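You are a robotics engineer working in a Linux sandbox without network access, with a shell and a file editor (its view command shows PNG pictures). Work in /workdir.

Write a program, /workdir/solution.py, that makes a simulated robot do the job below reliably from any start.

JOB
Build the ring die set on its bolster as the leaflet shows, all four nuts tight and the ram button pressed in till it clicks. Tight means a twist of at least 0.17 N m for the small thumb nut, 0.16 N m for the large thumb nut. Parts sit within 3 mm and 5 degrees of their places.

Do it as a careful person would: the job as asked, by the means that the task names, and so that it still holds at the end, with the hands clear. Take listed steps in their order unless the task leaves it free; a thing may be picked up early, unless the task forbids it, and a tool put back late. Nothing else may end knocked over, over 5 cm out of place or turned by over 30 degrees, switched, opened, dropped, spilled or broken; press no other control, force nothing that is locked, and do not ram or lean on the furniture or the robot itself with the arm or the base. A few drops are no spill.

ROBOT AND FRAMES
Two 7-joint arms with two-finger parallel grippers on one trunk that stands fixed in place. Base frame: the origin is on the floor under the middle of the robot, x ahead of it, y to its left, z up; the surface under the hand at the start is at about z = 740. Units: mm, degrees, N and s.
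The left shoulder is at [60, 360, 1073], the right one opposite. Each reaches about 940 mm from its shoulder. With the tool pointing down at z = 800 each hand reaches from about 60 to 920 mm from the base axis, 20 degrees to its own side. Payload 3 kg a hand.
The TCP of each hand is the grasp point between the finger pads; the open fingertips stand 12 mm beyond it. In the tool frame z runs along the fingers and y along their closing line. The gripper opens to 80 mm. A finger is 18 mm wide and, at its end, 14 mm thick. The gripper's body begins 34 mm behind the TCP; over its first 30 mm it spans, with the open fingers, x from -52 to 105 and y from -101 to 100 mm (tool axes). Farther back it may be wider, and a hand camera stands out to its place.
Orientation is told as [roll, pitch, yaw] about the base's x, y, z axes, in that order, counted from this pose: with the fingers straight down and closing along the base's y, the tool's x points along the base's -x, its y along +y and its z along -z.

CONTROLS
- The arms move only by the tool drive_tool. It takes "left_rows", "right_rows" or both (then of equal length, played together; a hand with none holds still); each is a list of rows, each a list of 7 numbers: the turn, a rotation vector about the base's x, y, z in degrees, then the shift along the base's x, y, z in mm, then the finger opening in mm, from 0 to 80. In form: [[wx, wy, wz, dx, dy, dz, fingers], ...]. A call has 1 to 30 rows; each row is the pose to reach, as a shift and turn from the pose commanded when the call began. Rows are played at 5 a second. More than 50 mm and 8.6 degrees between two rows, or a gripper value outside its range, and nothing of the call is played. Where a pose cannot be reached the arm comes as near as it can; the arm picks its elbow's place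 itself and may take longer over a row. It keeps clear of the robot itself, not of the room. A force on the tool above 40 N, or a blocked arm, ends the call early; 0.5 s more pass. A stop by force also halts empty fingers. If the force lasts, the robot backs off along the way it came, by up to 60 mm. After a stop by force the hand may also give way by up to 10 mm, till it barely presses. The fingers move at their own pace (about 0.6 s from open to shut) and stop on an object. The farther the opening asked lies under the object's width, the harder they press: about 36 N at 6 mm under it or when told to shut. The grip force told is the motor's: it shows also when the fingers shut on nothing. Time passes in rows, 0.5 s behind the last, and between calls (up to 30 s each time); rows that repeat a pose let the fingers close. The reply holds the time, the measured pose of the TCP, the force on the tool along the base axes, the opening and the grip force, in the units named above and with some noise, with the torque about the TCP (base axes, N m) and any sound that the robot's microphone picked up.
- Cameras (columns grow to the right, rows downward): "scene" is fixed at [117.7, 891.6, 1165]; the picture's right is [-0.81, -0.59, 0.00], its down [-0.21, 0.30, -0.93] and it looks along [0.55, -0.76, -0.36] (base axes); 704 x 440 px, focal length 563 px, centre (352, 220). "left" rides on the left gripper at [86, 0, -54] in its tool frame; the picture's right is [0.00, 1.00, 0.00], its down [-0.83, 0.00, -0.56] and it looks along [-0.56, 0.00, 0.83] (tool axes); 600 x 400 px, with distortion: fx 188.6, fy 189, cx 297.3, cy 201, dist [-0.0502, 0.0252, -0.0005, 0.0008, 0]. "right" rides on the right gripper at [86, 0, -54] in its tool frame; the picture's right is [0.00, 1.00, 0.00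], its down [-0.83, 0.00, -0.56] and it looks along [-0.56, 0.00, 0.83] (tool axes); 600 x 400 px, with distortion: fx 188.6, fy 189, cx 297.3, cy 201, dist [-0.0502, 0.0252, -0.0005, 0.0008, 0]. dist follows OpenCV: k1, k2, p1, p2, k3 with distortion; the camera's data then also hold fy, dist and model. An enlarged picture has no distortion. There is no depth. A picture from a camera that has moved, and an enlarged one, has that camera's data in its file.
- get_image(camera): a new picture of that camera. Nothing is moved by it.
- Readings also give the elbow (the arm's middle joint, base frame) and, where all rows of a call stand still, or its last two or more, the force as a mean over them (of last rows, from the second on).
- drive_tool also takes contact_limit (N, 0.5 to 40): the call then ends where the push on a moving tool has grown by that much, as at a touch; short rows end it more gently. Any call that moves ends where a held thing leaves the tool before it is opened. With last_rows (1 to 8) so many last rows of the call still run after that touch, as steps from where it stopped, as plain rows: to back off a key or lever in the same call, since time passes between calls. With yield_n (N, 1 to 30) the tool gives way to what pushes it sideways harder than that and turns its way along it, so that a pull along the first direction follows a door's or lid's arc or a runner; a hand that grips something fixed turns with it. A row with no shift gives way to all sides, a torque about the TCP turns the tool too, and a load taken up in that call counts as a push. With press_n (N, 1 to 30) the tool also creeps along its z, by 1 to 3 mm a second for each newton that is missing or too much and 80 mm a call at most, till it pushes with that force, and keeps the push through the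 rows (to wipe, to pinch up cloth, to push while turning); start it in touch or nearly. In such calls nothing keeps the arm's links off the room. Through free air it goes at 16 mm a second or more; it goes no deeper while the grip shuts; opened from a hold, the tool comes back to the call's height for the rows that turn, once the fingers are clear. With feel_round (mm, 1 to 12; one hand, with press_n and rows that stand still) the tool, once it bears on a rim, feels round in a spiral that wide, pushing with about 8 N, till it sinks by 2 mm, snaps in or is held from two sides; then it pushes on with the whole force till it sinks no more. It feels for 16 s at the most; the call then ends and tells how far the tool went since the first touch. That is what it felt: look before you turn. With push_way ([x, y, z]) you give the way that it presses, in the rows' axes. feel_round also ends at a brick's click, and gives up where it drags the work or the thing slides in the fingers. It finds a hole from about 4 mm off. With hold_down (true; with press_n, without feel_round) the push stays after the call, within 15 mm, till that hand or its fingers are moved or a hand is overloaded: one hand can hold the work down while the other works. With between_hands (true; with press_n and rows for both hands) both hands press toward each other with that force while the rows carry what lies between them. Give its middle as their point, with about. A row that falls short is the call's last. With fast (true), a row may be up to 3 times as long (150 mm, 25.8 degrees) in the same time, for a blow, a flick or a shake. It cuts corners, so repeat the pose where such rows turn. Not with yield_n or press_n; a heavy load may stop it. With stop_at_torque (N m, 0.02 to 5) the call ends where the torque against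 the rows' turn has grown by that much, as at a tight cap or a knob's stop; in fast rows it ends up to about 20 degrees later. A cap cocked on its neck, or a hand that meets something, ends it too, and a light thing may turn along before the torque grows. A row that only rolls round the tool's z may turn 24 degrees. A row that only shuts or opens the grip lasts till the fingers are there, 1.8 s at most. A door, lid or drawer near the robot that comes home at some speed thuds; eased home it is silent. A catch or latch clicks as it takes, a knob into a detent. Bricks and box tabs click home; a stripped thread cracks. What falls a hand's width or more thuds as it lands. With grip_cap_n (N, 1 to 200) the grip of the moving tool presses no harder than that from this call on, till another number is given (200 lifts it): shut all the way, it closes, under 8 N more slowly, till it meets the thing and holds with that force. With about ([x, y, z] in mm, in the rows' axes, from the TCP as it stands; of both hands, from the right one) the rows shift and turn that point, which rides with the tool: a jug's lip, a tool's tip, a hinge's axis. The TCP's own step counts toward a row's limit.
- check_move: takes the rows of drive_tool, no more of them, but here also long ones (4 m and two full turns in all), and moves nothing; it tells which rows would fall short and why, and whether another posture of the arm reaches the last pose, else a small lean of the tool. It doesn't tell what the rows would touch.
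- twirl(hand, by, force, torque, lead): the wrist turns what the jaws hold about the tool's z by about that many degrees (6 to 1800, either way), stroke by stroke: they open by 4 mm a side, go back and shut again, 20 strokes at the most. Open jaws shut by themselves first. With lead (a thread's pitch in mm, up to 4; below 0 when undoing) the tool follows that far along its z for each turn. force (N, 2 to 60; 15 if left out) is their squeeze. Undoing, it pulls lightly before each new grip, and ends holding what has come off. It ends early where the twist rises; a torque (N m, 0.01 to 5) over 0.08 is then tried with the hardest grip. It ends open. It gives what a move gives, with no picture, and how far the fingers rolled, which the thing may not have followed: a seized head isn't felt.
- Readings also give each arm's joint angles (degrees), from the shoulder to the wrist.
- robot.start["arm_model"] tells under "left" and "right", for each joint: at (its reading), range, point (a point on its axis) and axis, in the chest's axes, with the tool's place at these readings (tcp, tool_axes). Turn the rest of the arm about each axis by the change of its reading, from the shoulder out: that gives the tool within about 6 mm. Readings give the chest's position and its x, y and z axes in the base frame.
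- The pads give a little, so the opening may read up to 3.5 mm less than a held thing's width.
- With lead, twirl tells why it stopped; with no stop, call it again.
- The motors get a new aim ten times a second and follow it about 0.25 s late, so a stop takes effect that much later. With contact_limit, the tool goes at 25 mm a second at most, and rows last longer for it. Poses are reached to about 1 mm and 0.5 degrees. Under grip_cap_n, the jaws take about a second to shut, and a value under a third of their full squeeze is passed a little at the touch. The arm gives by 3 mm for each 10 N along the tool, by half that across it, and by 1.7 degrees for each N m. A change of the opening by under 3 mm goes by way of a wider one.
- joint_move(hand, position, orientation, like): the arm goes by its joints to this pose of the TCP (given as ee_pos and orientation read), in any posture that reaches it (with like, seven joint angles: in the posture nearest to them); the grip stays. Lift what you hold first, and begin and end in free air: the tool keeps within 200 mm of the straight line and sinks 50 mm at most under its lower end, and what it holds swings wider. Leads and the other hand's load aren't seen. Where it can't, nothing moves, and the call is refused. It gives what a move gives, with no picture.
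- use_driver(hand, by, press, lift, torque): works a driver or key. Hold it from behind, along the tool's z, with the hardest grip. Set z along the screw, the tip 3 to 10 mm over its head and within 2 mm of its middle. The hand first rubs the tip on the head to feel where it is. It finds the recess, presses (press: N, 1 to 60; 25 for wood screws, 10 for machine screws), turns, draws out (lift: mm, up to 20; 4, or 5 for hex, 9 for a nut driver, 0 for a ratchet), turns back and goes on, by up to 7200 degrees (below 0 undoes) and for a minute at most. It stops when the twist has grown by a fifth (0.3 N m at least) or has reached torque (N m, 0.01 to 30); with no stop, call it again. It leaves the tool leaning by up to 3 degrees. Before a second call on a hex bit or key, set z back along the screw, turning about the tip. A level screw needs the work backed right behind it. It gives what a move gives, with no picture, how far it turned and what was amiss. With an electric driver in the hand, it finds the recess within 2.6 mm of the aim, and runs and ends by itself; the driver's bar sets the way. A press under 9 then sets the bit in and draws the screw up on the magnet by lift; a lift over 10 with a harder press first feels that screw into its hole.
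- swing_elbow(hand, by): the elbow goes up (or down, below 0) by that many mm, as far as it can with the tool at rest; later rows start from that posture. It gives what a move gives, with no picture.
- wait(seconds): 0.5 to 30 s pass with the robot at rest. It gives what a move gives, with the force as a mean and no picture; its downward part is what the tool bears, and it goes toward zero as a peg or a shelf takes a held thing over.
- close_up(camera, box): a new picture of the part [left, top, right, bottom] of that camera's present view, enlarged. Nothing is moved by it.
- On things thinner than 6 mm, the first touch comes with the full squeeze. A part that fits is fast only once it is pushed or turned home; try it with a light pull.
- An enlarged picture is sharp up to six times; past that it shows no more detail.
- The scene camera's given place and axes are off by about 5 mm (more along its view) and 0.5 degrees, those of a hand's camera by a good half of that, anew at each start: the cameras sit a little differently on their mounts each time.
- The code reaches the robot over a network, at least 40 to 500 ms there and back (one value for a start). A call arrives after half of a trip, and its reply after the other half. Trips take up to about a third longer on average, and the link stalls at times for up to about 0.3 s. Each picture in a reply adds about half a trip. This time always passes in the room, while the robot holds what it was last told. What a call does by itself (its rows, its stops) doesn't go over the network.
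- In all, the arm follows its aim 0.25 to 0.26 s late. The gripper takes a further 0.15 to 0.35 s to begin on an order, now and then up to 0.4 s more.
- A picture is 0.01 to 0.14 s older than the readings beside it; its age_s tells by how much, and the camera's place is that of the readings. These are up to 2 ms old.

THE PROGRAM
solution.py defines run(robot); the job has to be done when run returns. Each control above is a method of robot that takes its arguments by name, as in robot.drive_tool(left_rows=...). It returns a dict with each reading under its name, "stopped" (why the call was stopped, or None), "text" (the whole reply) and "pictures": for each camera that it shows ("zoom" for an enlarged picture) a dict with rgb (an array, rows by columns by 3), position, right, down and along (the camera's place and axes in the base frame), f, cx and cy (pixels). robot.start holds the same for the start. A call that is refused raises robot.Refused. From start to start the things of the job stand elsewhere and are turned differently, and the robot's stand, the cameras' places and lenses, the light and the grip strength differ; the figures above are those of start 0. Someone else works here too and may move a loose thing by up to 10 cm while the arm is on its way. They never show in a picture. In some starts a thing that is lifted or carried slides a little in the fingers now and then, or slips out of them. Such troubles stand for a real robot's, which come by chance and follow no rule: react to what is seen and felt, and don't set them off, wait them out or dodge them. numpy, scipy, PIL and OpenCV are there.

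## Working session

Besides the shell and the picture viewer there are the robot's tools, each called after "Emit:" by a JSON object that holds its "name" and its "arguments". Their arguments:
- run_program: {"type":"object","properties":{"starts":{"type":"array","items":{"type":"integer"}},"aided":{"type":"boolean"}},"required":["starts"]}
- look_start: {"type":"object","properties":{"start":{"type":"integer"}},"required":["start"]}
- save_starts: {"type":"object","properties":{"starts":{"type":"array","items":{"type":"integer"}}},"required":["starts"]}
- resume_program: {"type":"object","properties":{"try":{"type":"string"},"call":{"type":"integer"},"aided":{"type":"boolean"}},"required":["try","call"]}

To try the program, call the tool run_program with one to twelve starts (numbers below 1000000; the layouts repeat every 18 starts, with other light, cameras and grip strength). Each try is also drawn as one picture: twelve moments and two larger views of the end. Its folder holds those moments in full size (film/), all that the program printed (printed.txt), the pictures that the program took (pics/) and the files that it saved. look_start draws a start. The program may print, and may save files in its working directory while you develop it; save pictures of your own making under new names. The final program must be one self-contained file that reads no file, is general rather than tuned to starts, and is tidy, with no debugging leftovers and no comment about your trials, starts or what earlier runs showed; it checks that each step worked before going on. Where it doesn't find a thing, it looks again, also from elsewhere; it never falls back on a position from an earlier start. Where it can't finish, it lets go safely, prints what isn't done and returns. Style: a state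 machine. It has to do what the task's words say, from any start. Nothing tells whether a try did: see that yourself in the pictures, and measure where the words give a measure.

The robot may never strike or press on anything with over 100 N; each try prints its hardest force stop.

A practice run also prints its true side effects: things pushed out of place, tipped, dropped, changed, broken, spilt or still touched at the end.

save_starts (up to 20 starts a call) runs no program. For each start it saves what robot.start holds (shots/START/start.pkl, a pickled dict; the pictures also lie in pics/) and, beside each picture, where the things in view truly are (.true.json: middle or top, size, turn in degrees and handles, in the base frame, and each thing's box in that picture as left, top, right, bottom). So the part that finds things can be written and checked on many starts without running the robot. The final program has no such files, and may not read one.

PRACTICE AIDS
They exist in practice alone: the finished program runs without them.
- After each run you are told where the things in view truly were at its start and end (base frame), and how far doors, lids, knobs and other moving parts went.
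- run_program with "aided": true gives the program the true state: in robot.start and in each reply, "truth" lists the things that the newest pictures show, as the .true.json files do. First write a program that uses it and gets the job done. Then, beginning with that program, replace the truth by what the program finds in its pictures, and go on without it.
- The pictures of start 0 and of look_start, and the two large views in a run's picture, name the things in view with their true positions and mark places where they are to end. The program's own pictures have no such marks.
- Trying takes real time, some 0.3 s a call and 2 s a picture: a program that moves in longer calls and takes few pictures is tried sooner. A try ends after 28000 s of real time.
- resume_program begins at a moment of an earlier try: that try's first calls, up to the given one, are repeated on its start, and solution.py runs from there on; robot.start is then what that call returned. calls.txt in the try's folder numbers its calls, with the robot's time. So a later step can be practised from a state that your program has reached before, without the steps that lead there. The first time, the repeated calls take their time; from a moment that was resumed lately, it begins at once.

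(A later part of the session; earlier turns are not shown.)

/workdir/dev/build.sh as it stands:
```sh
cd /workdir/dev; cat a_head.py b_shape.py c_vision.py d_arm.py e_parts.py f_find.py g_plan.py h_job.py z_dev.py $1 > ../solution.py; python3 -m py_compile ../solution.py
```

```bash
cd /workdir && cat dev/h_job.py
```

```text
# ---------------------------------------------------------------- the job

class State(Enum):
    SURVEY = auto()
    CHOOSE = auto()
    LOCATE = auto()
    SEARCH = auto()
    GRASP = auto()
    ALIGN = auto()
    LOWER = auto()
    TIGHTEN = auto()
    RELEASE = auto()
    CHECK = auto()
    PRESS = auto()
    GIVE_UP = auto()
    DONE = auto()


class Trouble(Exception):
    """The job cannot go on."""


LEANS = [sign * lean for lean in range(5, 51, 5) for sign in (1, -1)]
SURVEY_LEVEL = 326.0
SURVEY_BOX = (150, 30, 450, 230)


class Job:
    def __init__(self, robot):
        self.robot = robot
        self.left, self.right = self.arms = Arm(robot, "left"), Arm(robot, "right")
        self.bolster = None
        self.fixtures, self.loose, self.built = [], [], []
        self.todo = []
        self.arm = self.part = self.grasp = self.hold = self.spot = None

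    def run(self):
        state = State.SURVEY
        while state is not State.DONE:
            try:
                state = getattr(self, state.name.lower() + "_state")()
            except Trouble as trouble:
                print("Cannot go on:", trouble)
                state = State.GIVE_UP

    # ---- helpers

    @property
    def kind(self):
        return self.todo[0][0]

    @property
    def seat(self):
        return self.todo[0][1]

    def things(self, but=None):
        return [thing for thing in self.fixtures + self.built + self.loose if thing is not but]

    def rest_pose(self, arm):
        return tool_pose((420, 480 * arm.sign, BENCH + SURVEY_LEVEL))

    def move(self, arm, goal, opening=None):
        """Takes the tool to the goal by a clear way, with the other arm out of the way."""
        for other in self.arms:
            if other is not arm and np.linalg.norm(other.aim.p - self.rest_pose(other).p) > 20:
                self.travel(other, self.rest_pose(other))
        return self.travel(arm, goal, opening)

    def travel(self, arm, goal, opening=None):
        held = self.hold is not None and arm is self.arm
        load = self.hold(self.kind.shape.surface(4)) if held else None
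        width = self.kind.width if held else max(arm.opening, opening or 0)
        goals = plan_route(arm, goal, width, self.things(), load)
        if goals is None:
            raise Trouble(f"no clear way for the {arm.side} hand")
        stopped = arm.go(*goals, opening=opening)
        if stopped or np.linalg.norm(arm.pose.p - goal.p) > 4: log("travel", stopped, arm.pose.p - goal.p, arm.reply["text"][:300])  #D
        return stopped

    def fingers(self, arm, tool):
        return Thing(finger_shape(arm.gap), tool)

    def foot_of(self, part):
        return part.pose.shifted(BUTTON_IN_HOLDER) if part.shape is HOLDER else part.pose

    def release_pose(self):
        """Where the part is let go: in its seat, or as low as the palm can come down over the pin."""
        kind = self.kind
        lowest = kind.entry + 3.5 - PALM - kind.grip_height if kind.shape.cylinders else 0
        return self.seat.shifted(UP * max(0.0, lowest - kind.level))

    def best_setting(self, arm, hold):
        place = self.release_pose()
        choices = settings(arm, self.kind, hold, place, self.kind.entry + 20 - place.level)
        return roomiest(choices, self.kind.width + 6, self.fixtures + self.built)

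    def plan_pick(self):
        """Chooses arm and grasp.  A part that cannot go straight to its seat gets a spot to be put first."""
        kind, foot = self.kind, self.foot_of(self.part)
        others = self.things(but=None if self.part.shape is HOLDER else self.part)
        upright = grasp_pose(kind, np.zeros(3), 0).inverse()
        placers = {arm: found[0] + 2 * (arm is not self.arm)
                   for arm in self.arms if (found := self.best_setting(arm, upright))}
        opening = kind.width + 12
        direct = roomiest([(cost + placers[arm], arm, tool) for placer in placers
                           for cost, arm, tool in grasps(placer, kind, foot)], opening, others)
        if direct:
            _, self.arm, self.grasp = direct
            self.spot = None
            return
        any_way = roomiest([choice for arm in self.arms for choice in grasps(arm, kind, foot, [0] + LEANS)],
                           opening, others)
        if not any_way or not placers:
            raise Trouble(f"the {kind.name} cannot be reached")
        _, self.arm, self.grasp = any_way
        self.spot = self.free_spot(self.grasp.inverse() @ foot, list(placers))

    def free_spot(self, hold, placers):
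        """A pose on the bench where this arm can put the part down and one of the placers can take it."""
        kind, others = self.kind, self.things(but=self.part)
        spots = []
        for x, y in itertools.product(range(-240, 61, 15), range(-330, 331, 15)):
            spot = standing(*self.bolster((x, y, 0))[:2], yaw=90)
            free = min(thing.distance(spot([5 * UP]))[0] for thing in others) - kind.shape.radius
            spots.append((np.hypot(x, y) / 20 - min(free, 55), spot))
        for _, spot in sorted(spots, key=lambda s: s[0])[:300]:
            if (clearance(spot(kind.shape.surface(5)), others) > 12
                    and roomiest(settings(self.arm, kind, hold, spot, 60), kind.width + 10, others)
                    and roomiest([c for arm in placers for c in grasps(arm, kind, spot)], kind.width + 12, others)):
                return spot
        raise Trouble(f"no free spot for the {kind.name}")

    # ---- states

    def survey_views(self):
        views = []
        for arm in self.arms:
            for x, lean, order in ((440, 0, 1), (590, 0, -1), (760, 6, 1)):
                for y in (500, 300, 100)[::order]:
                    self.move(arm, tool_pose((x, y * arm.sign, BENCH + SURVEY_LEVEL), 0, -lean * Y), WIDE_OPEN)
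                    views.append(arm.picture(SURVEY_BOX))
        return views

    def bolster_views(self, arm):
        middle = self.bolster((0, 0, 50))
        outline = self.bolster(BOLSTER.surface(30))
        views = []
        for distance, yaw, lean in ((330, 0, 0), (250, 65, 0), (300, 35, 20), (300, -35, 20), (250, -65, 0)):
            tools = (arm.facing(middle, distance, arm.bearing(middle) + yaw, lean + more) for more in (0, 10, 20))
            tool = next(filter(arm.reaches, tools), None)
            if tool:
                self.move(arm, tool)
                views.append(arm.look(outline))
        return views

    def survey_state(self):
        views = self.survey_views()
        self.bolster, support = find_bolster(views)
        if support < 0.3:
            raise Trouble("the bolster is not to be seen")
        self.fixtures = [Thing(BOLSTER, self.bolster)]
        close = self.bolster_views(self.right)
        self.move(self.left, tool_pose(self.bolster((-150, 0, SURVEY_LEVEL)), 0, -30 * Y))
        ahead = self.left.picture((75, 0, 525, 300))
        close += self.bolster_views(self.left)
        self.bolster = calibrate(close, BOLSTER, self.bolster)
        leaflet, support = find_leaflet(views + [ahead], self.bolster)
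        log("bolster", self.bolster.p, "leaflet", leaflet.p, support)  #D
        self.fixtures = [Thing(BOLSTER, self.bolster), Thing(LEAFLET, leaflet),
                         Thing(LEAFLET_FOOT, leaflet @ LEAFLET_STAND.inverse())]
        for kind in LEAFLET_ORDER:
            seats = [self.bolster @ Pose((*at, kind.level), turn(UP * kind.yaw)) for at in kind.seats]
            seats.sort(key=lambda seat: -np.linalg.norm(seat.p - self.right.shoulder))
            self.todo += [(kind, seat) for seat in seats]
        self.loose = find_parts(Grid(views, *WORK_AREA, 1.6), [kind for kind, _ in self.todo], self.fixtures)
        log("found", len(self.loose), min(t.score for t in self.loose))  #D
        return State.CHOOSE

    def choose_state(self):
        if not self.todo:
            for arm in self.arms:
                self.travel(arm, self.rest_pose(arm))
            return State.DONE
        candidates = [thing for thing in self.loose if thing.kind is self.kind]
        if not candidates:
            return State.SEARCH
        self.part = min(candidates, key=lambda thing: np.linalg.norm(thing.pose.p - self.left.shoulder))
        log("==", self.kind.name, self.part.pose.p[:2], self.left.reply["time"], self.right.reply["time"])  #D
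        return State.LOCATE

    def locate_state(self):
        self.plan_pick()
        arm, part = self.arm, self.part
        if self.move(arm, self.grasp.shifted(60 * UP), min(WIDE_OPEN, self.kind.width + 40)):
            raise Trouble("stopped on the way")
        view = arm.look(part.pose(circle_points(0, 0, part.shape.radius + 25, 0, 10)[0].tolist()
                                  + [(0, 0, part.shape.height + 12)]))
        keep("hover", self, view)  #D
        seen = rate([view], self.kind, part.pose, [self.fingers(arm, view.tool)] + self.fixtures[:1])
        log("hover", arm.side, "yaw", arm.yaw(self.grasp), "lean", np.linalg.norm(lean_of(self.grasp)), "score", seen.score, seen.pose.p - part.pose.p, "spot", self.spot and self.spot.p)  #D
        if seen.score < 0.3:
            return State.SEARCH
        if part.shape.boxes and part.shape is not HOLDER:
            self.grasp = seen.pose @ part.pose.inverse() @ self.grasp
        else:
            self.grasp = self.grasp.shifted(seen.pose.p - part.pose.p)
        part.pose = seen.pose
        return State.GRASP

    def search_state(self):
        arm, wanted = self.arm or self.right, [kind for kind, _ in self.todo]
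        views = self.survey_views()
        self.loose = find_parts(Grid(views, *WORK_AREA, 1.6), wanted, self.fixtures + self.built)
        log("search found", len(self.loose), "of", len(wanted))  #D
        self.searches = getattr(self, "searches", 0) + 1
        if self.searches > 3 or not any(thing.kind is self.kind for thing in self.loose):
            raise Trouble(f"the {self.kind.name} is not to be seen")
        return State.CHOOSE

    def grasp_state(self):
        arm, kind, part = self.arm, self.kind, self.part
        opening = kind.width + 12
        above = kind.shape.height - kind.grip_height + FINGERTIP + 8
        arm.go(self.grasp.shifted(UP * (above + 10)), opening=opening, step=25)
        stopped = arm.go(self.grasp, step=5, contact_limit=6)
        if stopped:
            log("grasp stopped", arm.reply["text"][:300])  #D
            arm.go(self.grasp.shifted(60 * UP))
            return State.SEARCH
        arm.drive([arm.aim] * 3, 0.0)
        foot = self.foot_of(part)
        self.hold = arm.pose.inverse() @ foot
        log("gripped", arm.gap, kind.width, "F", arm.force, "hold", self.hold.p, arm.reply[arm.side + "_finger_force"])  #D
        keep("gripped", self, self.look_in_hand())  #D
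        if abs(arm.gap - kind.width + 1) > 3:
            self.hold = None
            arm.drive([arm.aim] * 2, opening)
            arm.go(self.grasp.shifted(60 * UP))
            return State.SEARCH
        self.loose.remove(part)
        if part.shape is HOLDER:
            self.fixtures.append(Thing(Shape(boxes=HOLDER.boxes), part.pose))
        stopped = arm.go(arm.aim.shifted(25 * UP), step=12)
        log("lifted", stopped, arm.gap, "F", arm.force, "M", arm.moment)  #D
        return State.ALIGN

    def look_in_hand(self, *more):
        points = (self.arm.pose @ self.hold)(self.kind.shape.surface(8))
        return self.arm.look(np.vstack([points + shift for shift in (6 * UP, -12 * UP)] + list(more)))

    def setting(self):
        if self.spot:
            found = roomiest(settings(self.arm, self.kind, self.hold, self.spot, 60), self.kind.width + 10,
                             self.things())
        else:
            found = self.best_setting(self.arm, self.hold)
        if not found:
            raise Trouble(f"no room to put the {self.kind.name} down")
        return found[2]

    def align_state(self):
        arm, kind = self.arm, self.kind
        tool = self.setting()
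        place = tool @ self.hold
        rise = 25 if self.spot else kind.entry + 10 - place.level
        stopped = self.move(arm, tool.shifted(UP * rise))
        view = self.look_in_hand()
        keep("carried", self, view)  #D
        expected = view.tool @ self.hold
        seen, support = fit([view], kind.shape, expected, [1.5, 1.5, 0.3, 0.5, 0.5, 0.5], [self.fingers(arm, view.tool)])
        hold = view.tool.inverse() @ seen
        log("carried", stopped, arm.gap, "yaw", arm.yaw(tool), "support", support, "moved", hold.p - self.hold.p, turn_vector(hold.R @ self.hold.R.T), "room", room(arm, tool, kind.width + 6, self.things()))  #D
        if stopped or abs(arm.gap - kind.width + 1) > 3:
            self.hold = None
            keep("lost", self, arm.picture((0, 0, 600, 400)))  #D
            return State.SEARCH
        self.hold = hold
        self.target, self.rise = place @ hold.inverse(), rise
        return State.LOWER

    def lower_state(self):
        arm, kind = self.arm, self.kind
        place = self.target @ self.hold
        rests = self.spot or place.level < kind.level + 0.5
        goal = self.target.shifted(-3 * UP * bool(rests))
        start = self.target.shifted(UP * (self.rise - 4))
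        for attempt in range(3):
            stopped = arm.drive(arm.route(start, goal, step=4) if attempt == 0 else arm.route(goal, step=4), contact_limit=8)
            now = arm.pose @ self.hold
            log("lowered", stopped and stopped[:40], "off", now.p - place.p, "level", now.level, "F", arm.force, "M", arm.moment)  #D
            if now.level < place.level + 2 or kind.pitch or kind is BUTTON:
                break
            keep("stuck", self, self.look_in_hand())  #D
            stopped = arm.drive([arm.aim] * 3, press_n=10, feel_round=3)
            arm.lose_track()
            now = arm.pose @ self.hold
            log("felt", arm.reply["text"][:260], "off", now.p - place.p, "F", arm.force)  #D
            goal = goal.shifted((arm.pose.p - goal.p) * (1, 1, 0))
        return State.TIGHTEN if kind.pitch and not self.spot else State.RELEASE

    def free_arc(self):
        """The widest range of yaw that the hand can sweep on the nut."""
        arm, kind = self.arm, self.kind
        middle = arm.bearing(self.seat.p) - 45 * arm.sign
        arcs = [[]]
        for yaw in np.arange(middle - 135, middle + 135, 2.0):
            tools = [grasp_pose(kind, self.seat.p + UP * rise, yaw) for rise in (0, kind.entry - kind.level)]
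            if all(min(room(arm, tool, kind.width + 5, self.fixtures + self.built)) > 2 for tool in tools):
                arcs[-1].append(yaw)
            else:
                arcs.append([])
        now = arm.yaw(arm.aim)
        arc = min((a for a in arcs if a), key=lambda a: max(a[0] - now, now - a[-1]))
        log("arcs", [(round(a[0]), round(a[-1])) for a in arcs if a], now)  #D
        return max(arc[0], now - 140), min(arc[-1], now + 140)

    def tighten_state(self):
        arm, kind = self.arm, self.kind
        low, high = self.free_arc()
        high = min(high, low + 160)
        level = (arm.pose @ self.hold).level
        opening = kind.width + 5
        turned = 0

        def at(yaw):
            return grasp_pose(kind, np.r_[self.seat.p[:2], BENCH + level], yaw)

        def sweep(first, last):
            return [at(yaw) for yaw in np.linspace(first, last, int(np.ceil(abs(last - first) / 22)) + 1)[1:]]

        arm.drive(sweep(arm.yaw(arm.aim), low) or [arm.aim])
        log("first turn", arm.reply["text"][:400])  #D
        for batch in range(12):
            poses, openings = [], []
            strokes = max(1, 30 // (2 + 2 * len(sweep(low, high))))
            for _ in range(strokes):
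                poses += [at(low)] + sweep(low, high) + [at(high)] + sweep(high, low)
                openings += [opening] * (1 + len(sweep(low, high))) + [0] * (1 + len(sweep(low, high)))
            t0 = arm.reply["time"]
            stopped = arm.drive(poses, openings, stop_at_torque=0.25)
            turned += strokes * (high - low)
            view = self.look_in_hand()
            keep("turning", self, view)  #D
            seen, support = fit([view], kind.shape, standing(*self.seat.p[:2], level), [0.2, 0.2, 3, 0, 0, 0], [self.fingers(arm, view.tool)])
            log("turned", turned, stopped, "t", arm.reply["time"] - t0, "nut", seen.level, support, "hand", (arm.pose @ self.hold).level, "F", arm.force, "M", arm.moment, arm.gap)  #D
            if support > 0.3:
                level = min(level, seen.level)
            if stopped:
                log(arm.reply["text"][:400])  #D
                break
        return State.RELEASE

    def release_state(self):
        arm, kind = self.arm, self.kind
        place = self.spot and arm.pose @ self.hold
        arm.drive([arm.aim] * 2, kind.width + (10 if self.spot else 6))
        log("released", arm.reply["text"].split("\n")[0][:100], "F", arm.force)  #D
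        self.hold = None
        stopped = arm.go(arm.aim.shifted(UP * (60 if self.spot else max(35, kind.entry + 20 - arm.aim.level))), step=20)
        if stopped: log("rise", stopped)  #D
        if self.spot:
            self.part = Thing(kind.shape, standing(*place.p[:2], yaw=heading(place.R[:, 0])), kind)
            self.loose.append(self.part)
            return State.LOCATE
        return State.CHECK

    def check_state(self):
        arm, kind = self.arm, self.kind
        arm.drive([arm.aim], min(WIDE_OPEN, kind.width + 30))
        points = self.seat(kind.shape.surface(8))
        view = arm.look(np.vstack([points + 15 * UP, points - 8 * UP]))
        keep("placed", self, view)  #D
        screens = [self.fingers(arm, view.tool)] + self.fixtures[:1] + self.built
        seen, support = fit([view], kind.shape, self.seat, [1, 1, 2, 0.3, 0.3, 1], screens)
        log("placed", support, seen.p - self.seat.p)  #D
        self.built.append(Thing(kind.shape, self.seat, kind))
        if kind is BUTTON:
            return State.PRESS
        del self.todo[0]
        return State.CHOOSE

    def press_state(self):
        arm = self.arm
        top = self.seat((0, 0, BUTTON.shape.height + FINGERTIP))
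        yaw = arm.yaw(arm.aim)
        arm.go(tool_pose(top + 14 * UP, yaw), opening=0.0)
        for limit in (5, 10, 10, 10):
            arm.go(tool_pose(top - 12 * UP, yaw), step=2, contact_limit=limit)
            log("press", arm.pose.p - top, arm.force, arm.reply["text"][:300])  #D
        arm.go(tool_pose(top + 45 * UP, yaw))
        arm.drive([arm.aim] * 2, 60)
        keep("pressed", self, arm.look(self.seat(BUTTON.shape.surface(5) * 2)))  #D
        del self.todo[0]
        return State.CHOOSE

    def give_up_state(self):
        print("Not done:", ", ".join(kind.name for kind, _ in self.todo))
        return State.DONE


def run(robot):
    job = Job(robot)
    try:  #D
        job.run()
    finally:  #D
        dump(job)  #D
```

View /workdir/start0/pics/000_scene.png

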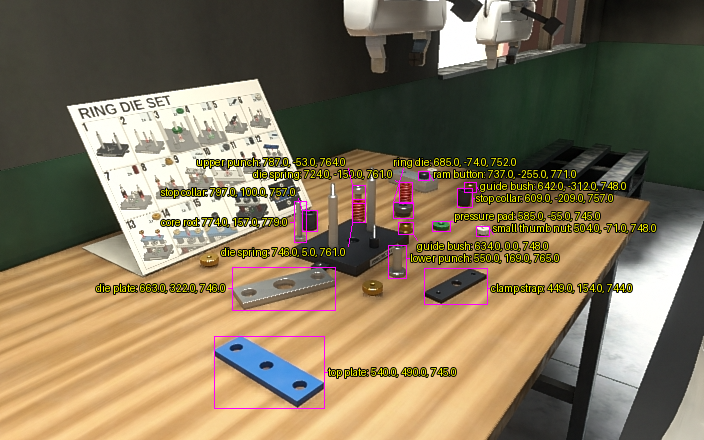

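```bash
cd /workdir && sh dev/build.sh && wc -l solution.py
```

```text
1240 solution.py
```

Emit:
{"name": "run_program", "arguments": {"starts": [0,1,3]}}

```text
start 0: the program ran to its end; ended at 847 s after 383 calls; force stops 1, the hardest at 40 N; side effects: none; picture: runs/013_start0/film.png
truly, at the start (base frame, mm): core rod middle [774.0, 157.0, 779.0], turned 131.0 degrees; pressure pad middle [585.0, -55.0, 745.0], turned -176.0 degrees; lower punch middle [550.0, 169.0, 765.0], turned 115.0 degrees; clamp strap middle [449.0, 154.0, 744.0], turned -10.0 degrees; die spring middle [724.0, -150.0, 761.0], turned 67.0 degrees; guide bush middle [642.0, -312.0, 748.0], turned -84.0 degrees; stop collar middle [797.0, 100.0, 757.0], turned -147.0 degrees; die spring middle [746.0, 5.0, 761.0], turned 35.0 degrees; guide bush middle [634.0, 0.0, 748.0], turned 70.0 degrees; stop collar middle [609.0, -209.0, 757.0], turned 107.0 degrees; die plate middle [663.0, 322.0, 746.0], turned 65.0 degrees; ring die middle [685.0, -74.0, 752.0], turned 17.0 degrees; top plate middle [540.0, 490.0, 745.0], turned -5.0 degrees; upper punch middle [787.0, -53.0, 764.0], turned -87.0 degrees; ram button middle [737.0, -255.0, 771.0], turned 169.0 degrees; small thumb nut middle [504.0, -71.0, 748.0], turned 63.0 degrees
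truly, at the end (base frame, mm): core rod middle [666.0, 135.0, 791.0], turned 80.0 degrees; pressure pad middle [665.0, 135.0, 765.0], turned -174.0 degrees; lower punch middle [666.0, 135.0, 795.0], turned -159.0 degrees; clamp strap middle [665.0, 135.0, 782.0], turned -90.0 degrees; die spring middle [665.0, 77.0, 781.0], turned 39.0 degrees; guide bush middle [665.0, 77.0, 810.0], turned -95.0 degrees; stop collar middle [665.0, 193.0, 836.0], turned -149.0 degrees; die spring middle [665.0, 192.0, 781.0], turned 60.0 degrees; guide bush middle [665.0, 193.0, 810.0], turned 85.0 degrees; stop collar middle [632.0, -171.0, 755.0], turned 144.0 degrees; die plate middle [666.0, 135.0, 813.0], turned -90.0 degrees; ring die middle [666.0, 136.0, 819.0], turned 77.0 degrees; top plate middle [540.0, 490.0, 745.0], turned -5.0 degrees; upper punch middle [787.0, -53.0, 764.0], turned -87.0 degrees; ram button middle [737.0, -255.0, 771.0], turned 169.0 degrees; small thumb nut middle [711.0, 135.0, 799.0], turned -22.0 degrees
Cannot go on: the stop collar is not to be seen
Not done: stop collar, top plate, large thumb nut, large thumb nut, upper punch, ram button

start 1: the program crashed; ended at 255 s after 128 calls; force stops 0; side effects: ds small1 is still touched; picture: runs/013_start1/film.png
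truly, at the start (base frame, mm): core rod middle [465.0, -46.0, 779.0], turned 11.0 degrees; pressure pad middle [487.0, 7.0, 745.0], turned -92.0 degrees; lower punch middle [486.0, 94.0, 765.0], turned 149.0 degrees; clamp strap middle [676.0, 238.0, 744.0], turned -125.0 degrees; die spring middle [555.0, -170.0, 761.0], turned -16.0 degrees; guide bush middle [788.0, -168.0, 748.0], turned 67.0 degrees; stop collar middle [732.0, 36.0, 757.0], turned 44.0 degrees; die spring middle [678.0, -53.0, 761.0], turned 95.0 degrees; guide bush middle [405.0, -155.0, 748.0], turned 66.0 degrees; stop collar middle [425.0, 89.0, 757.0], turned -8.0 degrees; die plate middle [506.0, 235.0, 746.0], turned -16.0 degrees; ring die middle [684.0, -167.0, 752.0], turned 50.0 degrees; top plate middle [464.0, 492.0, 745.0], turned -73.0 degrees; upper punch middle [667.0, -103.0, 764.0], turned -2.0 degrees; ram button middle [622.0, -275.0, 771.0], turned -166.0 degrees; small thumb nut middle [779.0, -274.0, 748.0], turned -147.0 degrees
truly, at the end (base frame, mm): core rod middle [615.0, 85.0, 791.0], turned 47.0 degrees; pressure pad middle [615.0, 85.0, 765.0], turned -105.0 degrees; lower punch middle [616.0, 85.0, 795.0], turned 149.0 degrees; clamp strap middle [616.0, 84.0, 782.0], turned -90.0 degrees; die spring middle [555.0, -170.0, 761.0], turned -16.0 degrees; guide bush middle [788.0, -168.0, 748.0], turned 67.0 degrees; stop collar middle [732.0, 36.0, 757.0], turned 44.0 degrees; die spring middle [678.0, -53.0, 761.0], turned 95.0 degrees; guide bush middle [405.0, -155.0, 748.0], turned 66.0 degrees; stop collar middle [425.0, 89.0, 757.0], turned -8.0 degrees; die plate middle [506.0, 235.0, 746.0], turned -16.0 degrees; ring die middle [684.0, -167.0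, 752.0], turned 50.0 degrees; top plate middle [464.0, 492.0, 745.0], turned -73.0 degrees; upper punch middle [667.0, -103.0, 764.0], turned -2.0 degrees; ram button middle [622.0, -275.0, 771.0], turned -166.0 degrees; small thumb nut middle [779.0, -274.0, 748.0], turned -147.0 degrees
Traceback (most recent call last):
  File "solution.py", line 1219, in run
    job.run()
    ~~~~~~~^^
  File "solution.py", line 856, in run
    state = getattr(self, state.name.lower() + "_state")()
  File "solution.py", line 1146, in tighten_state
    arm.drive(sweep(arm.yaw(arm.aim), low) or [arm.aim])
    ~~~~~~~~~^^^^^^^^^^^^^^^^^^^^^^^^^^^^^^^^^^^^^^^^^^^
  File "solution.py", line 486, in drive
    self.note(self.robot.drive_tool(**{self.side + "_rows": rows}, **options))
              ~~~~~~~~~~~~~~~~~~~~~^^^^^^^^^^^^^^^^^^^^^^^^^^^^^^^^^^^^^^^^^^
Refused: row 1 steps farther than a row can; nothing moved

start 3: the program crashed; ended at 918 s after 404 calls; force stops 3, the hardest at 40 N; side effects: ds large0 is still touched; picture: runs/013_start3/film.png
truly, at the start (base frame, mm): core rod middle [658.0, -432.0, 779.0], turned 157.0 degrees; pressure pad middle [695.0, -273.0, 745.0], turned 36.0 degrees; lower punch middle [435.0, -273.0, 765.0], turned 22.0 degrees; clamp strap middle [536.0, 235.0, 744.0], turned 92.0 degrees; die spring middle [520.0, 7.0, 761.0], turned -2.0 degrees; guide bush middle [397.0, 76.0, 748.0], turned 103.0 degrees; stop collar middle [535.0, -90.0, 757.0], turned 43.0 degrees; die spring middle [404.0, -151.0, 761.0], turned -10.0 degrees; guide bush middle [723.0, -201.0, 748.0], turned -47.0 degrees; stop collar middle [717.0, -88.0, 757.0], turned 105.0 degrees; die plate middle [736.0, 175.0, 746.0], turned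 84.0 degrees; ring die middle [490.0, 95.0, 752.0], turned -60.0 degrees; top plate middle [739.0, 444.0, 745.0], turned 146.0 degrees; upper punch middle [791.0, -193.0, 764.0], turned 159.0 degrees; ram button middle [522.0, -239.0, 771.0], turned -143.0 degrees; small thumb nut middle [751.0, 3.0, 748.0], turned 130.0 degrees
truly, at the end (base frame, mm): core rod middle [615.0, 85.0, 792.0], turned -155.0 degrees; pressure pad middle [616.0, 84.0, 765.0], turned 159.0 degrees; lower punch middle [615.0, 85.0, 795.0], turned 22.0 degrees; clamp strap middle [615.0, 84.0, 782.0], turned 90.0 degrees; die spring middle [615.0, 143.0, 781.0], turned 22.0 degrees; guide bush middle [615.0, 143.0, 810.0], turned 101.0 degrees; stop collar middle [615.0, 143.0, 836.0], turned 43.0 degrees; die spring middle [614.0, 27.0, 781.0], turned 0.0 degrees; guide bush middle [615.0, 27.0, 810.0], turned -50.0 degrees; stop collar middle [615.0, 27.0, 836.0], turned 80.0 degrees; die plate middle [615.0, 85.0, 813.0], turned 89.0 degrees; ring die middle [615.0, 86.0, 819.0], turned -105.0 degrees; top plate middle [615.0, 85.0, 858.0], turned 90.0 degrees; upper punch middle [791.0, -193.0, 764.0], turned 159.0 degrees; ram button middle [522.0, -239.0, 771.0], turned -143.0 degrees; small thumb nut middle [569.0, 85.0, 798.0], turned -24.0 degrees
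Traceback (most recent call last):
  File "solution.py", line 1219, in run
    job.run()
    ~~~~~~~^^
  File "solution.py", line 856, in run
    state = getattr(self, state.name.lower() + "_state")()
  File "solution.py", line 1146, in tighten_state
    arm.drive(sweep(arm.yaw(arm.aim), low) or [arm.aim])
    ~~~~~~~~~^^^^^^^^^^^^^^^^^^^^^^^^^^^^^^^^^^^^^^^^^^^
  File "solution.py", line 486, in drive
    self.note(self.robot.drive_tool(**{self.side + "_rows": rows}, **options))
              ~~~~~~~~~~~~~~~~~~~~~^^^^^^^^^^^^^^^^^^^^^^^^^^^^^^^^^^^^^^^^^^
Refused: row 1 steps farther than a row can; nothing moved
```

```bash
cd /workdir && cut -c1-420 runs/013_start0/log.txt
```

```text
travel None [-4.3 -2.4 1.1] time: 9.9 | left_ee_pos: [435.7, 97.6, 1067.1] | left_orientation: [0.0, 0.0, -0.1] | left_ft_force: [-0.2, -0.5, 0.0] | left_mean force: [0.09, -0.18, -0.13] | left_moment: [-0.01, -0.01, -0.01] | left_finger_gap: 80.1 | left_finger_force: 0.0 | left_joint angles: [14.6, -15.9, 19.3, 135.7, 6.0, 59.5, 30.1] | left_e
travel None [5.4 3.2 -0.70] time: 12.1 | left_ee_pos: [595.4, 103.2, 1065.3] | left_orientation: [0.0, 0.0, 0.0] | left_ft_force: [0.3, -0.3, -0.1] | left_mean force: [0.01, 0.03, 0.08] | left_moment: [0.03, -0.01, -0.01] | left_finger_gap: 80.1 | left_finger_force: 0.1 | left_joint angles: [10.3, 8.5, 16.1, 109.0, -2.6, 62.9, 27.4] | left_elbo
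travel None [-2.2 1.5 -3.3] time: 16.9 | left_ee_pos: [587.8, 501.5, 1062.7] | left_orientation: [0.0, 0.0, 0.0] | left_ft_force: [1.3, -0.3, -0.5] | left_mean force: [-0.13, 0.23, -0.2] | left_moment: [-0.01, 0.02, 0.0] | left_finger_gap: 80.1 | left_finger_force: 0.1 | left_joint angles: [-10.3, 0.3, -4.7, 119.5, 0.0, 60.3, -15.1] | left_elbo
travel None [2.0 2.3 3.3] time: 53.5 | left_ee_pos: [419.4, 479.7, 1067.2] | left_orientation: [-0.1, -0.4, 0.0] | left_ft_force: [0.1, 0.2, 0.1] | left_mean force: [-0.05, 0.1, 0.12] | left_moment: [-0.03, 0.0, -0.01] | left_finger_gap: 80.1 | left_finger_force: 0.0 | left_joint angles: [-4.5, -30.7, -13.2, 148.9, -7.4, 61.0, -12.3] | left_e
travel None [-0.90 -1.6 4.0] time: 70.6 | left_ee_pos: [419.6, 479.5, 1067.0] | left_orientation: [0.0, -0.1, 0.0] | left_ft_force: [-0.6, -0.1, -0.1] | left_mean force: [-0.1, 0.06, 0.24] | left_moment: [0.02, 0.0, -0.01] | left_finger_gap: 80.1 | left_finger_force: 0.0 | left_joint angles: [-4.5, -30.5, -13.0, 148.8, -7.5, 61.2, -12.2] | left_
bolster [665.5 134.5 740.0] leaflet [874.0 223.5 746.1] 0.66
found 19 0.56
== core rod [774.4 156.7] 88.5 70.6
hover left yaw -75 lean 0 score 0.75 [-0.02 -0.50 0.00] spot None
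gripped 9.6 10 F [-0.07 0.26 -0.05] hold [0.16 0.02 71.5] 35.6
lifted None 9.6 F [0.70 -0.80 -0.40] M [0.01 0.00 0.02]
carried None 9.6 yaw -125.11 support 0.88 moved [-0.44 -0.52 -0.51] [0.06 -1.9 -0.00] room [23.5 10.6]
lowered None off [-0.57 -0.62 -1.3] level 12.73 F [-3.1 1.0 4.4] M [0.01 0.25 0.00]
released time: 135.8 F [-0.25 0.02 -0.09]
placed 0.79 [0.51 0.53 0.82]
== pressure pad [586.0 -55.5] 138.1 70.6
travel None [3.9 1.7 0.60] time: 142.5 | left_ee_pos: [589.9, -53.8, 814.6] | left_orientation: [0.0, -0.1, -127.4] | left_ft_force: [0.8, -0.2, -0.1] | left_moment: [0.0, 0.0, 0.01] | left_finger_gap: 74.3 | left_finger_force: 0.1 | left_joint angles: [20.9, 43.1, 19.1, 97.3, -19.0, 42.7, -78.1] | left_elbow: [303.7, 238.3, 1248.6] | right_ee
hover left yaw -127.5 lean 0 score 0.83 [-0.67 0.29 -0.00] spot None
gripped 32.3 34 F [-0.14 -0.07 0.00] hold [-0.30 -1.1 14.3] 35.7
lifted None 32.3 F [-0.70 -0.20 -0.80] M [-0.01 0.04 0.00]
carried None 32.3 yaw -127.41 support 0.78 moved [-2.4 0.95 1.5] [0.25 -1.2 -0.01] room [13.9 6.8]
lowered None off [0.33 -1.5 0.36] level 48.86 F [0.30 0.10 -0.60] M [0.02 0.04 0.03]
released time: 159.7 F [-0.03 0.06 -0.35]
placed 0.94 [-0.98 0.54 -0.18]
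== lower punch [550.7 169.0] 162.4 70.6
hover left yaw -135 lean 0 score 0.8 [-0.76 0.28 -0.00] spot None
gripped 15.3 16 F [-0.28 -0.10 0.02] hold [-1.4 -0.78 45.9] 35.7
lifted None 15.3 F [0.80 -0.40 -1.2] M [0.04 -0.02 0.00]
carried None 15 yaw -54.81 support 0.82 moved [-0.40 0.63 -0.18] [-0.13 -0.16 -0.00] room [5.2 8.4]
lowered None off [0.06 0.44 -0.22] level 29.78 F [-0.30 -0.90 4.1] M [0.00 0.01 0.01]
released time: 184.7 F [0.19 0.08 -0.04]
placed 0.83 [-0.28 1.0 0.27]
== clamp strap [449.3 153.5] 187.4 70.6
hover left yaw -99.92 lean 0 score 0.91 [-0.23 0.25 -0.00] spot None
gripped 33.6 34 F [-0.16 0.06 0.42] hold [40.5 0.63 13.9] 36.1
lifted None 33.6 F [-0.20 0.10 -2.8] M [-0.08 -0.01 0.00]
carried None 33.6 yaw -180 support 0.84 moved [-0.80 -0.86 2.9] [0.10 -4.2 0.20] room [10.8 5.5]
lowered stopped in row 19 (left hand): the force off [0.04 -0.31 0.23] level 38.23 F [1.0 -0.40 -1.6] M [-0.03 0.06 0.01]
released time: 209.5 F [-0.12 0.13 -0.37]
placed 0.85 [0.51 -0.65 -0.54]
== small thumb nut [504.5 -71.2] 212.4 70.6
hover left yaw -180 lean 0 score 0.62 [-0.63 0.11 -0.00] spot None
gripped 24 24.8 F [-0.11 -0.02 -0.01] hold [-0.25 -0.81 15.7] 36
lifted None 24 F [-0.20 0.60 -0.10] M [-0.01 0.02 -0.02]
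carried None 24 yaw -179.91 support 0.76 moved [-3.3 0.52 1.3] [-0.00 -1.6 -0.00] room [3.7 11.1]
lowered stopped in row 6 (left hand): the force  off [-0.38 1.3 14.7] level 60.67 F [0.20 -0.40 -0.20] M [0.02 0.00 0.03]
arcs [(-187, -173), (-7, 7)] -179.9
first turn time: 232.7 | left_ee_pos: [710.7, 134.3, 817.0] | left_orientation: [0.1, 0.1, 173.0] | left_ft_force: [-0.6, -0.4, -0.8] | left_moment: [0.0, -0.01, 0.0] | left_finger_gap: 24.0 | left_finger_force: 36.0 | left_joint angles: [3.0, 45.3, 18.8, 92.8, -18.8, 45.0, -157.0] | left_elbow: [336.7, 320.3, 1239.8] | right_ee_pos: [419.0, -481.5, 1069.9] | right_orientation: [-0.1, 0.1, -0.2] | right_ft_force: [-0
turned 98 None t 10.3 nut 61.74 0.36 hand 60.74 F [2.0 2.1 -0.30] M [0.06 -0.02 0.00] 23
turned 196 stopped in row 19 (left hand): the force on the tool passed its limit at 40 N (the readings are from after the stop); the commanded pose is now the measured one t 10.3 nut 61.85 0.43 hand 62.4 F [-0.10 0.70 -0.90] M [-0.01 -0.03 -0.01] 18.1
time: 253.3 | left_ee_pos: [712.9, 134.5, 819.4] | left_orientation: [0.1, -0.5, -173.2] | left_ft_force: [-0.1, 0.7, -0.9] | left_moment: [-0.01, -0.03, -0.01] | left_finger_gap: 18.1 | left_finger_force: 0.2 | left_joint angles: [3.9, 45.3, 17.7, 91.9, -17.0, 45.9, -144.5] | left_elbow: [337.3, 313.2, 1238.3] | right_ee_pos: [419.2, -481.6, 1069.8] | right_orientation: [-0.1, 0.1, -0.2] | right_ft_force: [0.1, -0.5
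released time: 254.7 F [-0.13 -0.12 -0.07]
placed 0.33 [0.72 0.53 -0.84]
== small thumb nut [776.8 -370.7] 257 70.6
travel None [-0.85 -4.0 3.0] time: 268.7 | left_ee_pos: [419.8, 479.8, 1066.3] | left_orientation: [0.2, 0.1, 0.0] | left_ft_force: [0.9, -0.1, -0.4] | left_mean force: [0.07, -0.29, 0.11] | left_moment: [-0.04, 0.01, 0.02] | left_finger_gap: 54.9 | left_finger_force: 0.1 | left_joint angles: [-22.9, -29.7, 4.3, 148.7, 2.2, 60.9, -20.2] | left_e
hover right yaw -7.5 lean 0 score 0.75 [-0.39 -0.35 -0.00] spot None
gripped 23.4 24.8 F [-0.04 -0.14 -0.13] hold [-1.4 -0.87 16.3] 35.7
lifted None 23.4 F [-0.80 0.00 -0.10] M [0.00 -0.05 0.00]
travel None [3.4 -2.3 0.20] time: 281.4 | left_ee_pos: [420.1, 479.8, 1066.3] | left_orientation: [0.2, 0.1, 0.0] | left_ft_force: [0.3, 0.3, 0.6] | left_mean force: [0.17, 0.03, 0.31] | left_moment: [0.02, 0.02, 0.0] | left_finger_gap: 54.9 | left_finger_force: 0.2 | left_joint angles: [-22.9, -29.6, 4.3, 148.7, 2.2, 60.9, -20.2] | left_elbow:
carried None 23.4 yaw -2.41 support 0.72 moved [-2.2 0.48 1.5] [-0.11 -1.4 -0.00] room [4.3 10.0]
lowered stopped in row 7 (right hand): the force off [1.9 -0.30 4.6] level 50.57 F [1.0 -2.2 0.50] M [0.02 -0.05 0.00]
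arcs [(-9, 7), (171, 187)] -2.5
first turn time: 285.4 | left_ee_pos: [420.1, 479.6, 1066.3] | left_orientation: [0.2, 0.1, 0.0] | left_ft_force: [-0.8, 0.3, -1.6] | left_moment: [-0.01, 0.01, -0.01] | left_finger_gap: 54.9 | left_finger_force: 0.1 | left_joint angles: [-22.9, -29.6, 4.3, 148.7, 2.2, 60.9, -20.2] | left_elbow: [-16.6, 320.2, 1388.6] | right_ee_pos: [618.0, 134.9, 808.3] | right_orientation: [0.0, -0.1, -8.2] | right_ft_force: [2.3,
turned 112 None t 15.6 nut 51.25 0.67 hand 48.93 F [2.7 -1.4 -0.10] M [-0.03 0.02 -0.01] 23.7
turned 224 None t 14.1 nut 50.81 0.64 hand 50.14 F [0.30 -1.9 0.70] M [0.02 0.04 -0.01] 23.8
turned 336 None t 14.6 nut 50.55 0.66 hand 49.24 F [1.2 -0.50 0.80] M [0.00 0.00 0.03] 23.9
turned 448 None t 12.4 nut 50.24 0.64 hand 50.03 F [-3.5 -3.5 0.60] M [-0.06 0.04 -0.05] 23.9
turned 560 None t 14.5 nut 49.79 0.66 hand 49.91 F [0.30 0.00 0.40] M [-0.01 -0.01 -0.02] 23.7
turned 672 None t 14.3 nut 49.41 0.66 hand 49.54 F [-0.60 0.30 0.20] M [0.02 0.01 0.02] 23.4
turned 784 None t 10.3 nut 49.49 0.7 hand 49.73 F [-1.2 -4.0 2.1] M [-0.21 0.10 0.04] 23.7
turned 896 None t 13.8 nut 49.2 0.67 hand 48.83 F [-1.2 -4.7 -0.60] M [0.01 -0.01 -0.01] 23.9
turned 1008 None t 15.7 nut 48.76 0.71 hand 48.42 F [1.0 -3.4 -0.40] M [-0.02 -0.06 -0.01] 23.8
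turned 1120 None t 14.4 nut 48.07 0.69 hand 48.13 F [-3.4 -1.2 1.3] M [-0.01 -0.04 -0.02] 23.8
turned 1232 None t 14.7 nut 48.2 0.69 hand 46.33 F [1.6 -0.90 0.40] M [0.00 -0.03 0.00] 23.7
turned 1344 None t 14.1 nut 47.69 0.73 hand 48.43 F [0.80 -0.70 1.8] M [0.01 -0.01 -0.03] 24.1
released time: 455.5 F [0.05 -0.16 0.25]
placed 0.69 [0.31 -0.38 1.6]
== die spring [746.3 4.2] 265.4 457.9
hover left yaw 0 lean 0 score 0.78 [-0.02 0.18 -0.00] spot None
gripped 27.2 28 F [-0.14 0.09 0.13] hold [0.60 -0.18 43.1] 36.1
lifted None 27.2 F [-0.20 1.1 -0.20] M [0.00 -0.02 0.00]
carried None 27.2 yaw 24.99 support 0.86 moved [-0.95 -0.21 0.58] [0.03 -0.47 -0.00] room [8.9 17.2]
lowered None off [0.65 -0.16 0.22] level 69.22 F [3.2 3.8 1.1] M [0.01 -0.02 0.03]
released time: 487.2 F [0.06 0.18 -0.24]
placed 0.86 [0.42 -0.09 -0.95]
== die spring [725.2 -149.9] 490 462.9
hover right yaw -0 lean 0 score 0.79 [-0.14 -0.07 -0.00] spot None
gripped 27.1 28 F [-0.14 -0.14 0.16] hold [0.78 -0.28 42.2] 36
lifted None 0 F [1.1 -0.60 -0.30] M [0.02 -0.03 -0.02]
travel stopped in row 1 (right hand): the held thing left the tool; the commanded pose is now the measured one [58.8 -226.6 -124.8] time: 507.5 | left_ee_pos: [418.9, 477.6, 1065.4] | left_orientation: [0.0, 0.3, -0.1] | left_ft_force: [-1.1, 0.2, 0.5] | left_moment: [-0.01, -0.04, -0.02] | left_finger_gap: 58.3 | left_finger_force: 0.1 | left_joint angles: [-18.3, -29.6, 0.2, 148.9, 0.0, 61.0, -18.2] | left_elbow: [
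carried stopped in row 1 (right hand): the held thing left the tool; the commanded pose is now the measured one 0 yaw -20.11 support 0.62 moved [0.18 -0.13 -0.64] [0.52 -0.32 -0.00] room [8.7 16.7]
travel None [-3.9 -3.2 2.1] time: 515.5 | left_ee_pos: [436.1, 296.8, 1068.1] | left_orientation: [0.0, 0.2, -0.1] | left_ft_force: [-0.5, -0.8, 0.2] | left_mean force: [-0.08, -0.3, 0.25] | left_moment: [0.01, -0.03, 0.02] | left_finger_gap: 79.8 | left_finger_force: 0.1 | left_joint angles: [-6.7, -30.2, 15.1, 148.0, 8.6, 61.8, 2.2] | left_el
travel None [3.4 -0.50 -3.7] time: 517.9 | left_ee_pos: [443.4, 99.5, 1062.3] | left_orientation: [-0.1, 0.0, 0.1] | left_ft_force: [-0.2, -0.5, -0.9] | left_mean force: [-0.17, -0.13, -0.29] | left_moment: [-0.02, 0.0, 0.01] | left_finger_gap: 79.8 | left_finger_force: 0.1 | left_joint angles: [0.3, -16.4, 32.2, 135.1, 10.1, 59.2, 26.3] | left_
travel None [0.80 4.0 -0.30] time: 522.7 | left_ee_pos: [590.8, 304.0, 1065.7] | left_orientation: [-0.1, 0.0, 0.1] | left_ft_force: [-0.1, -0.1, 0.4] | left_mean force: [0.09, 0.02, 0.23] | left_moment: [0.02, -0.02, 0.0] | left_finger_gap: 79.8 | left_finger_force: 0.1 | left_joint angles: [-14.0, -2.1, 19.9, 121.8, 0.9, 60.2, 5.4] | left_elbo
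travel None [-3.9 -0.30 -1.5] time: 525.3 | left_ee_pos: [586.1, 499.7, 1064.5] | left_orientation: [0.4, -0.1, -0.1] | left_ft_force: [0.0, -0.6, -0.6] | left_mean force: [0.15, 0.2, -0.09] | left_moment: [-0.01, -0.02, 0.02] | left_finger_gap: 79.8 | left_finger_force: 0.1 | left_joint angles: [-23.0, -0.3, 8.2, 119.9, -0.4, 60.2, -14.7] | left
search found 12 of 12
== die spring [723.5 -150.3] 536.3 556.7
hover right yaw 0 lean 0 score 0.8 [-0.18 0.08 -0.00] spot None
gripped 27.2 28 F [-0.01 -0.12 0.44] hold [0.09 -0.04 43.0] 36.7
lifted None 27.2 F [0.30 0.50 -1.3] M [0.02 -0.02 -0.01]
carried None 27.2 yaw -24.81 support 0.8 moved [-0.64 -0.77 0.79] [0.46 0.75 -0.01] room [9.0 17.6]
lowered None off [0.23 -0.45 0.32] level 69.32 F [1.2 -0.90 -1.2] M [0.02 -0.01 0.01]
released time: 608.8 F [0.21 -0.15 -0.29]
placed 0.93 [0.20 0.11 -0.48]
== guide bush [634.9 0.22] 536.3 611.5
hover left yaw 7.5 lean 0 score 0.7 [-0.44 -0.16 -0.00] spot None
gripped 21.6 23 F [-0.01 -0.04 0.39] hold [0.87 -1.1 21.2] 36
lifted None 21.6 F [0.60 -0.70 -0.60] M [-0.01 0.01 0.01]
carried None 21.6 yaw 22.29 support 0.73 moved [-2.4 0.92 1.3] [-0.82 -1.3 -0.02] room [5.5 16.8]
lowered stopped in row 16 (left hand): the force off [1.7 0.86 6.5] level 97.97 F [5.2 1.5 -1.2] M [-0.01 -0.03 0.01]
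felt time: 645.0 | left_ee_pos: [666.0, 193.2, 848.8] | left_orientation: [-0.8, 0.9, 22.3] | left_ft_force: [0.9, -0.2, 0.5] | left_mean force: [3.04, 1.83, 5.66] | left_moment: [-0.03, 0.02, -0.02] | left_finger_gap: 21.6 | left_finger_force: 36.0 | left_joint angles: [-0.5, 32. off [1.8 0.75 -5.2] F [3.0 1.8 5.7]
lowered None off [1.5 0.62 0.97] level 92.47 F [0.50 0.90 0.30] M [0.00 0.03 -0.02]
released time: 647.2 F [-0.01 -0.18 -0.12]
placed 0.81 [0.85 0.26 -1.9]
== guide bush [642.7 -312.1] 649.8 617.8
hover right yaw 0 lean 0 score 0.72 [-0.47 -0.61 -0.00] spot None
gripped 21.7 23 F [0.17 -0.20 0.28] hold [-0.08 1.3 20.3] 36
lifted None 21.7 F [0.70 0.10 -1.1] M [0.01 -0.01 0.01]
carried None 21.3 yaw -20.31 support 0.35 moved [-2.0 -0.53 1.5] [1.1 -3.5 0.00] room [5.1 16.7]
lowered None off [1.5 0.44 0.45] level 91.95 F [3.2 2.6 1.9] M [0.01 -0.06 0.02]
released time: 676.7 F [0.90 0.53 0.39]
placed 0.88 [-0.32 -0.42 -0.22]
== die plate [663.1 321.8] 654.6 679.6
hover left yaw 64.64 lean 0 score 0.85 [0.20 0.05 -0.00] spot None
gripped 53.7 54 F [-0.22 0.20 0.53] hold [-7.1 0.13 13.6] 35.9
lifted None 53.7 F [-0.10 0.50 -5.7] M [-0.04 -0.02 0.03]
carried None 53.7 yaw -90.09 support 0.88 moved [-0.62 -0.44 -0.18] [0.21 -0.05 0.19] room [7.4 3.1]
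lowered stopped in row 24 (left hand): the force off [-0.15 -1.4 0.06] level 67.06 F [-0.20 -0.40 -5.7] M [-0.01 -0.01 -0.05]
released time: 709.2 F [-0.37 0.18 -1.0]
placed 0.93 [0.35 -0.89 -0.21]
== ring die [686.0 -73.7] 712.4 684.4
hover left yaw -112.5 lean 0 score 0.82 [-0.73 -0.39 -0.00] spot None
gripped 40.7 42 F [-0.20 -0.02 0.01] hold [-1.0 -0.38 25.3] 36.1
lifted None 40.7 F [0.20 -0.70 -1.8] M [0.01 0.03 0.03]
carried None 40.7 yaw -52.41 support 0.71 moved [-1.9 0.07 1.1] [-0.31 -0.64 0.00] room [1.7 13.8]
lowered stopped in row 10 (left hand): the force off [0.56 -0.16 10.1] level 77.58 F [0.40 0.10 -1.6] M [0.01 0.01 0.01]
felt time: 750.2 | left_ee_pos: [665.9, 136.5, 832.1] | left_orientation: [0.1, 0.3, -53.3] | left_ft_force: [-4.6, -0.6, 7.7] | left_mean force: [-0.05, -0.03, 5.93] | left_moment: [0.02, 0.08, 0.06] | left_finger_gap: 40.7 | left_finger_force: 35.9 | left_joint angles: [-2.3, 38 off [1.9 -0.37 -1.8] F [-0.05 -0.03 5.9]
lowered None off [2.0 -0.71 -1.7] level 65.78 F [-3.7 -1.3 8.7] M [-0.03 -0.15 -0.06]
released time: 753.2 F [-0.10 0.05 0.03]
placed 0.78 [1.7 -0.95 -2.2]
== stop collar [797.8 99.9] 755.7 684.4
travel None [0.98 2.9 -2.7] time: 759.7 | left_ee_pos: [798.8, 102.8, 831.3] | left_orientation: [-0.1, 0.3, -45.2] | left_ft_force: [0.5, 0.0, 0.2] | left_moment: [0.03, 0.02, -0.02] | left_finger_gap: 69.6 | left_finger_force: 0.1 | left_joint angles: [8.4, 64.0, 19.8, 55.5, -19.9, 63.6, -18.6] | left_elbow: [371.8, 284.1, 1145.9] | right_ee_
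hover left yaw -45 lean 0 score 0.83 [-0.66 -0.11 -0.00] spot None
gripped 29.1 30 F [0.11 -0.30 0.30] hold [0.22 -0.84 34.5] 36
lifted None 29.1 F [0.40 -0.20 -1.5] M [0.05 0.00 0.01]
carried None 29.1 yaw -44.61 support 0.8 moved [-1.1 0.72 0.28] [-0.47 0.55 0.00] room [9.0 17.5]
lowered stopped in row 20 (left hand): the force off [0.12 -0.68 -0.57] level 78.43 F [1.9 -1.8 0.10] M [0.03 -0.02 0.02]
released time: 777.7 F [0.55 -0.51 -0.24]
placed 0.84 [-0.68 0.38 -0.48]
== stop collar [609.7 -209.0] 780.4 684.4
hover right yaw 0 lean 0 score 0.78 [-0.68 -0.13 -0.00] spot None
gripped 28.7 30 F [0.33 0.33 0.15] hold [0.17 1.5 33.8] 35.6
lifted None 28.7 F [0.00 -0.30 -1.2] M [0.01 -0.03 -0.05]
travel stopped in row 10 (right hand): the held thing left the tool; the commanded pose is now the measured one [-38.6 -178.8 14.8] time: 799.5 | left_ee_pos: [420.8, 482.1, 1065.7] | left_orientation: [-0.2, 0.1, 0.1] | left_ft_force: [0.6, 2.2, -1.7] | left_moment: [-0.13, 0.01, 0.01] | left_finger_gap: 59.6 | left_finger_force: 0.0 | left_joint angles: [-30.3, -29.9, 11.0, 148.4, 6.4, 61.2, -23.7] | left_elbow: [-
carried stopped in row 10 (right hand): the held thing left the tool; the commanded pose is now the measured one 0 yaw -20.21 support 0.06 moved [0.03 0.36 0.02] [-0.10 -0.11 0.00] room [8.6 16.9]
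travel None [-2.1 -3.8 3.4] time: 822.9 | left_ee_pos: [757.9, 96.2, 1069.4] | left_orientation: [-0.2, -6.0, -0.1] | left_ft_force: [-0.2, 0.6, -0.3] | left_mean force: [0.67, -0.42, 0.4] | left_moment: [-0.01, 0.0, 0.02] | left_finger_gap: 79.9 | left_finger_force: 0.1 | left_joint angles: [-1.1, 38.4, 33.4, 70.2, -23.6, 71.9, 31.6] | left_el
travel None [2.7 3.1 -5.0] time: 826.7 | left_ee_pos: [422.7, 483.1, 1061.0] | left_orientation: [0.2, -0.2, 0.2] | left_ft_force: [0.3, 0.8, 0.6] | left_mean force: [-0.52, 0.45, -0.01] | left_moment: [0.0, -0.02, 0.02] | left_finger_gap: 79.9 | left_finger_force: 0.1 | left_joint angles: [-33.5, -29.5, 14.0, 148.8, 7.7, 59.9, -24.9] | left_e
search found 5 of 6
```

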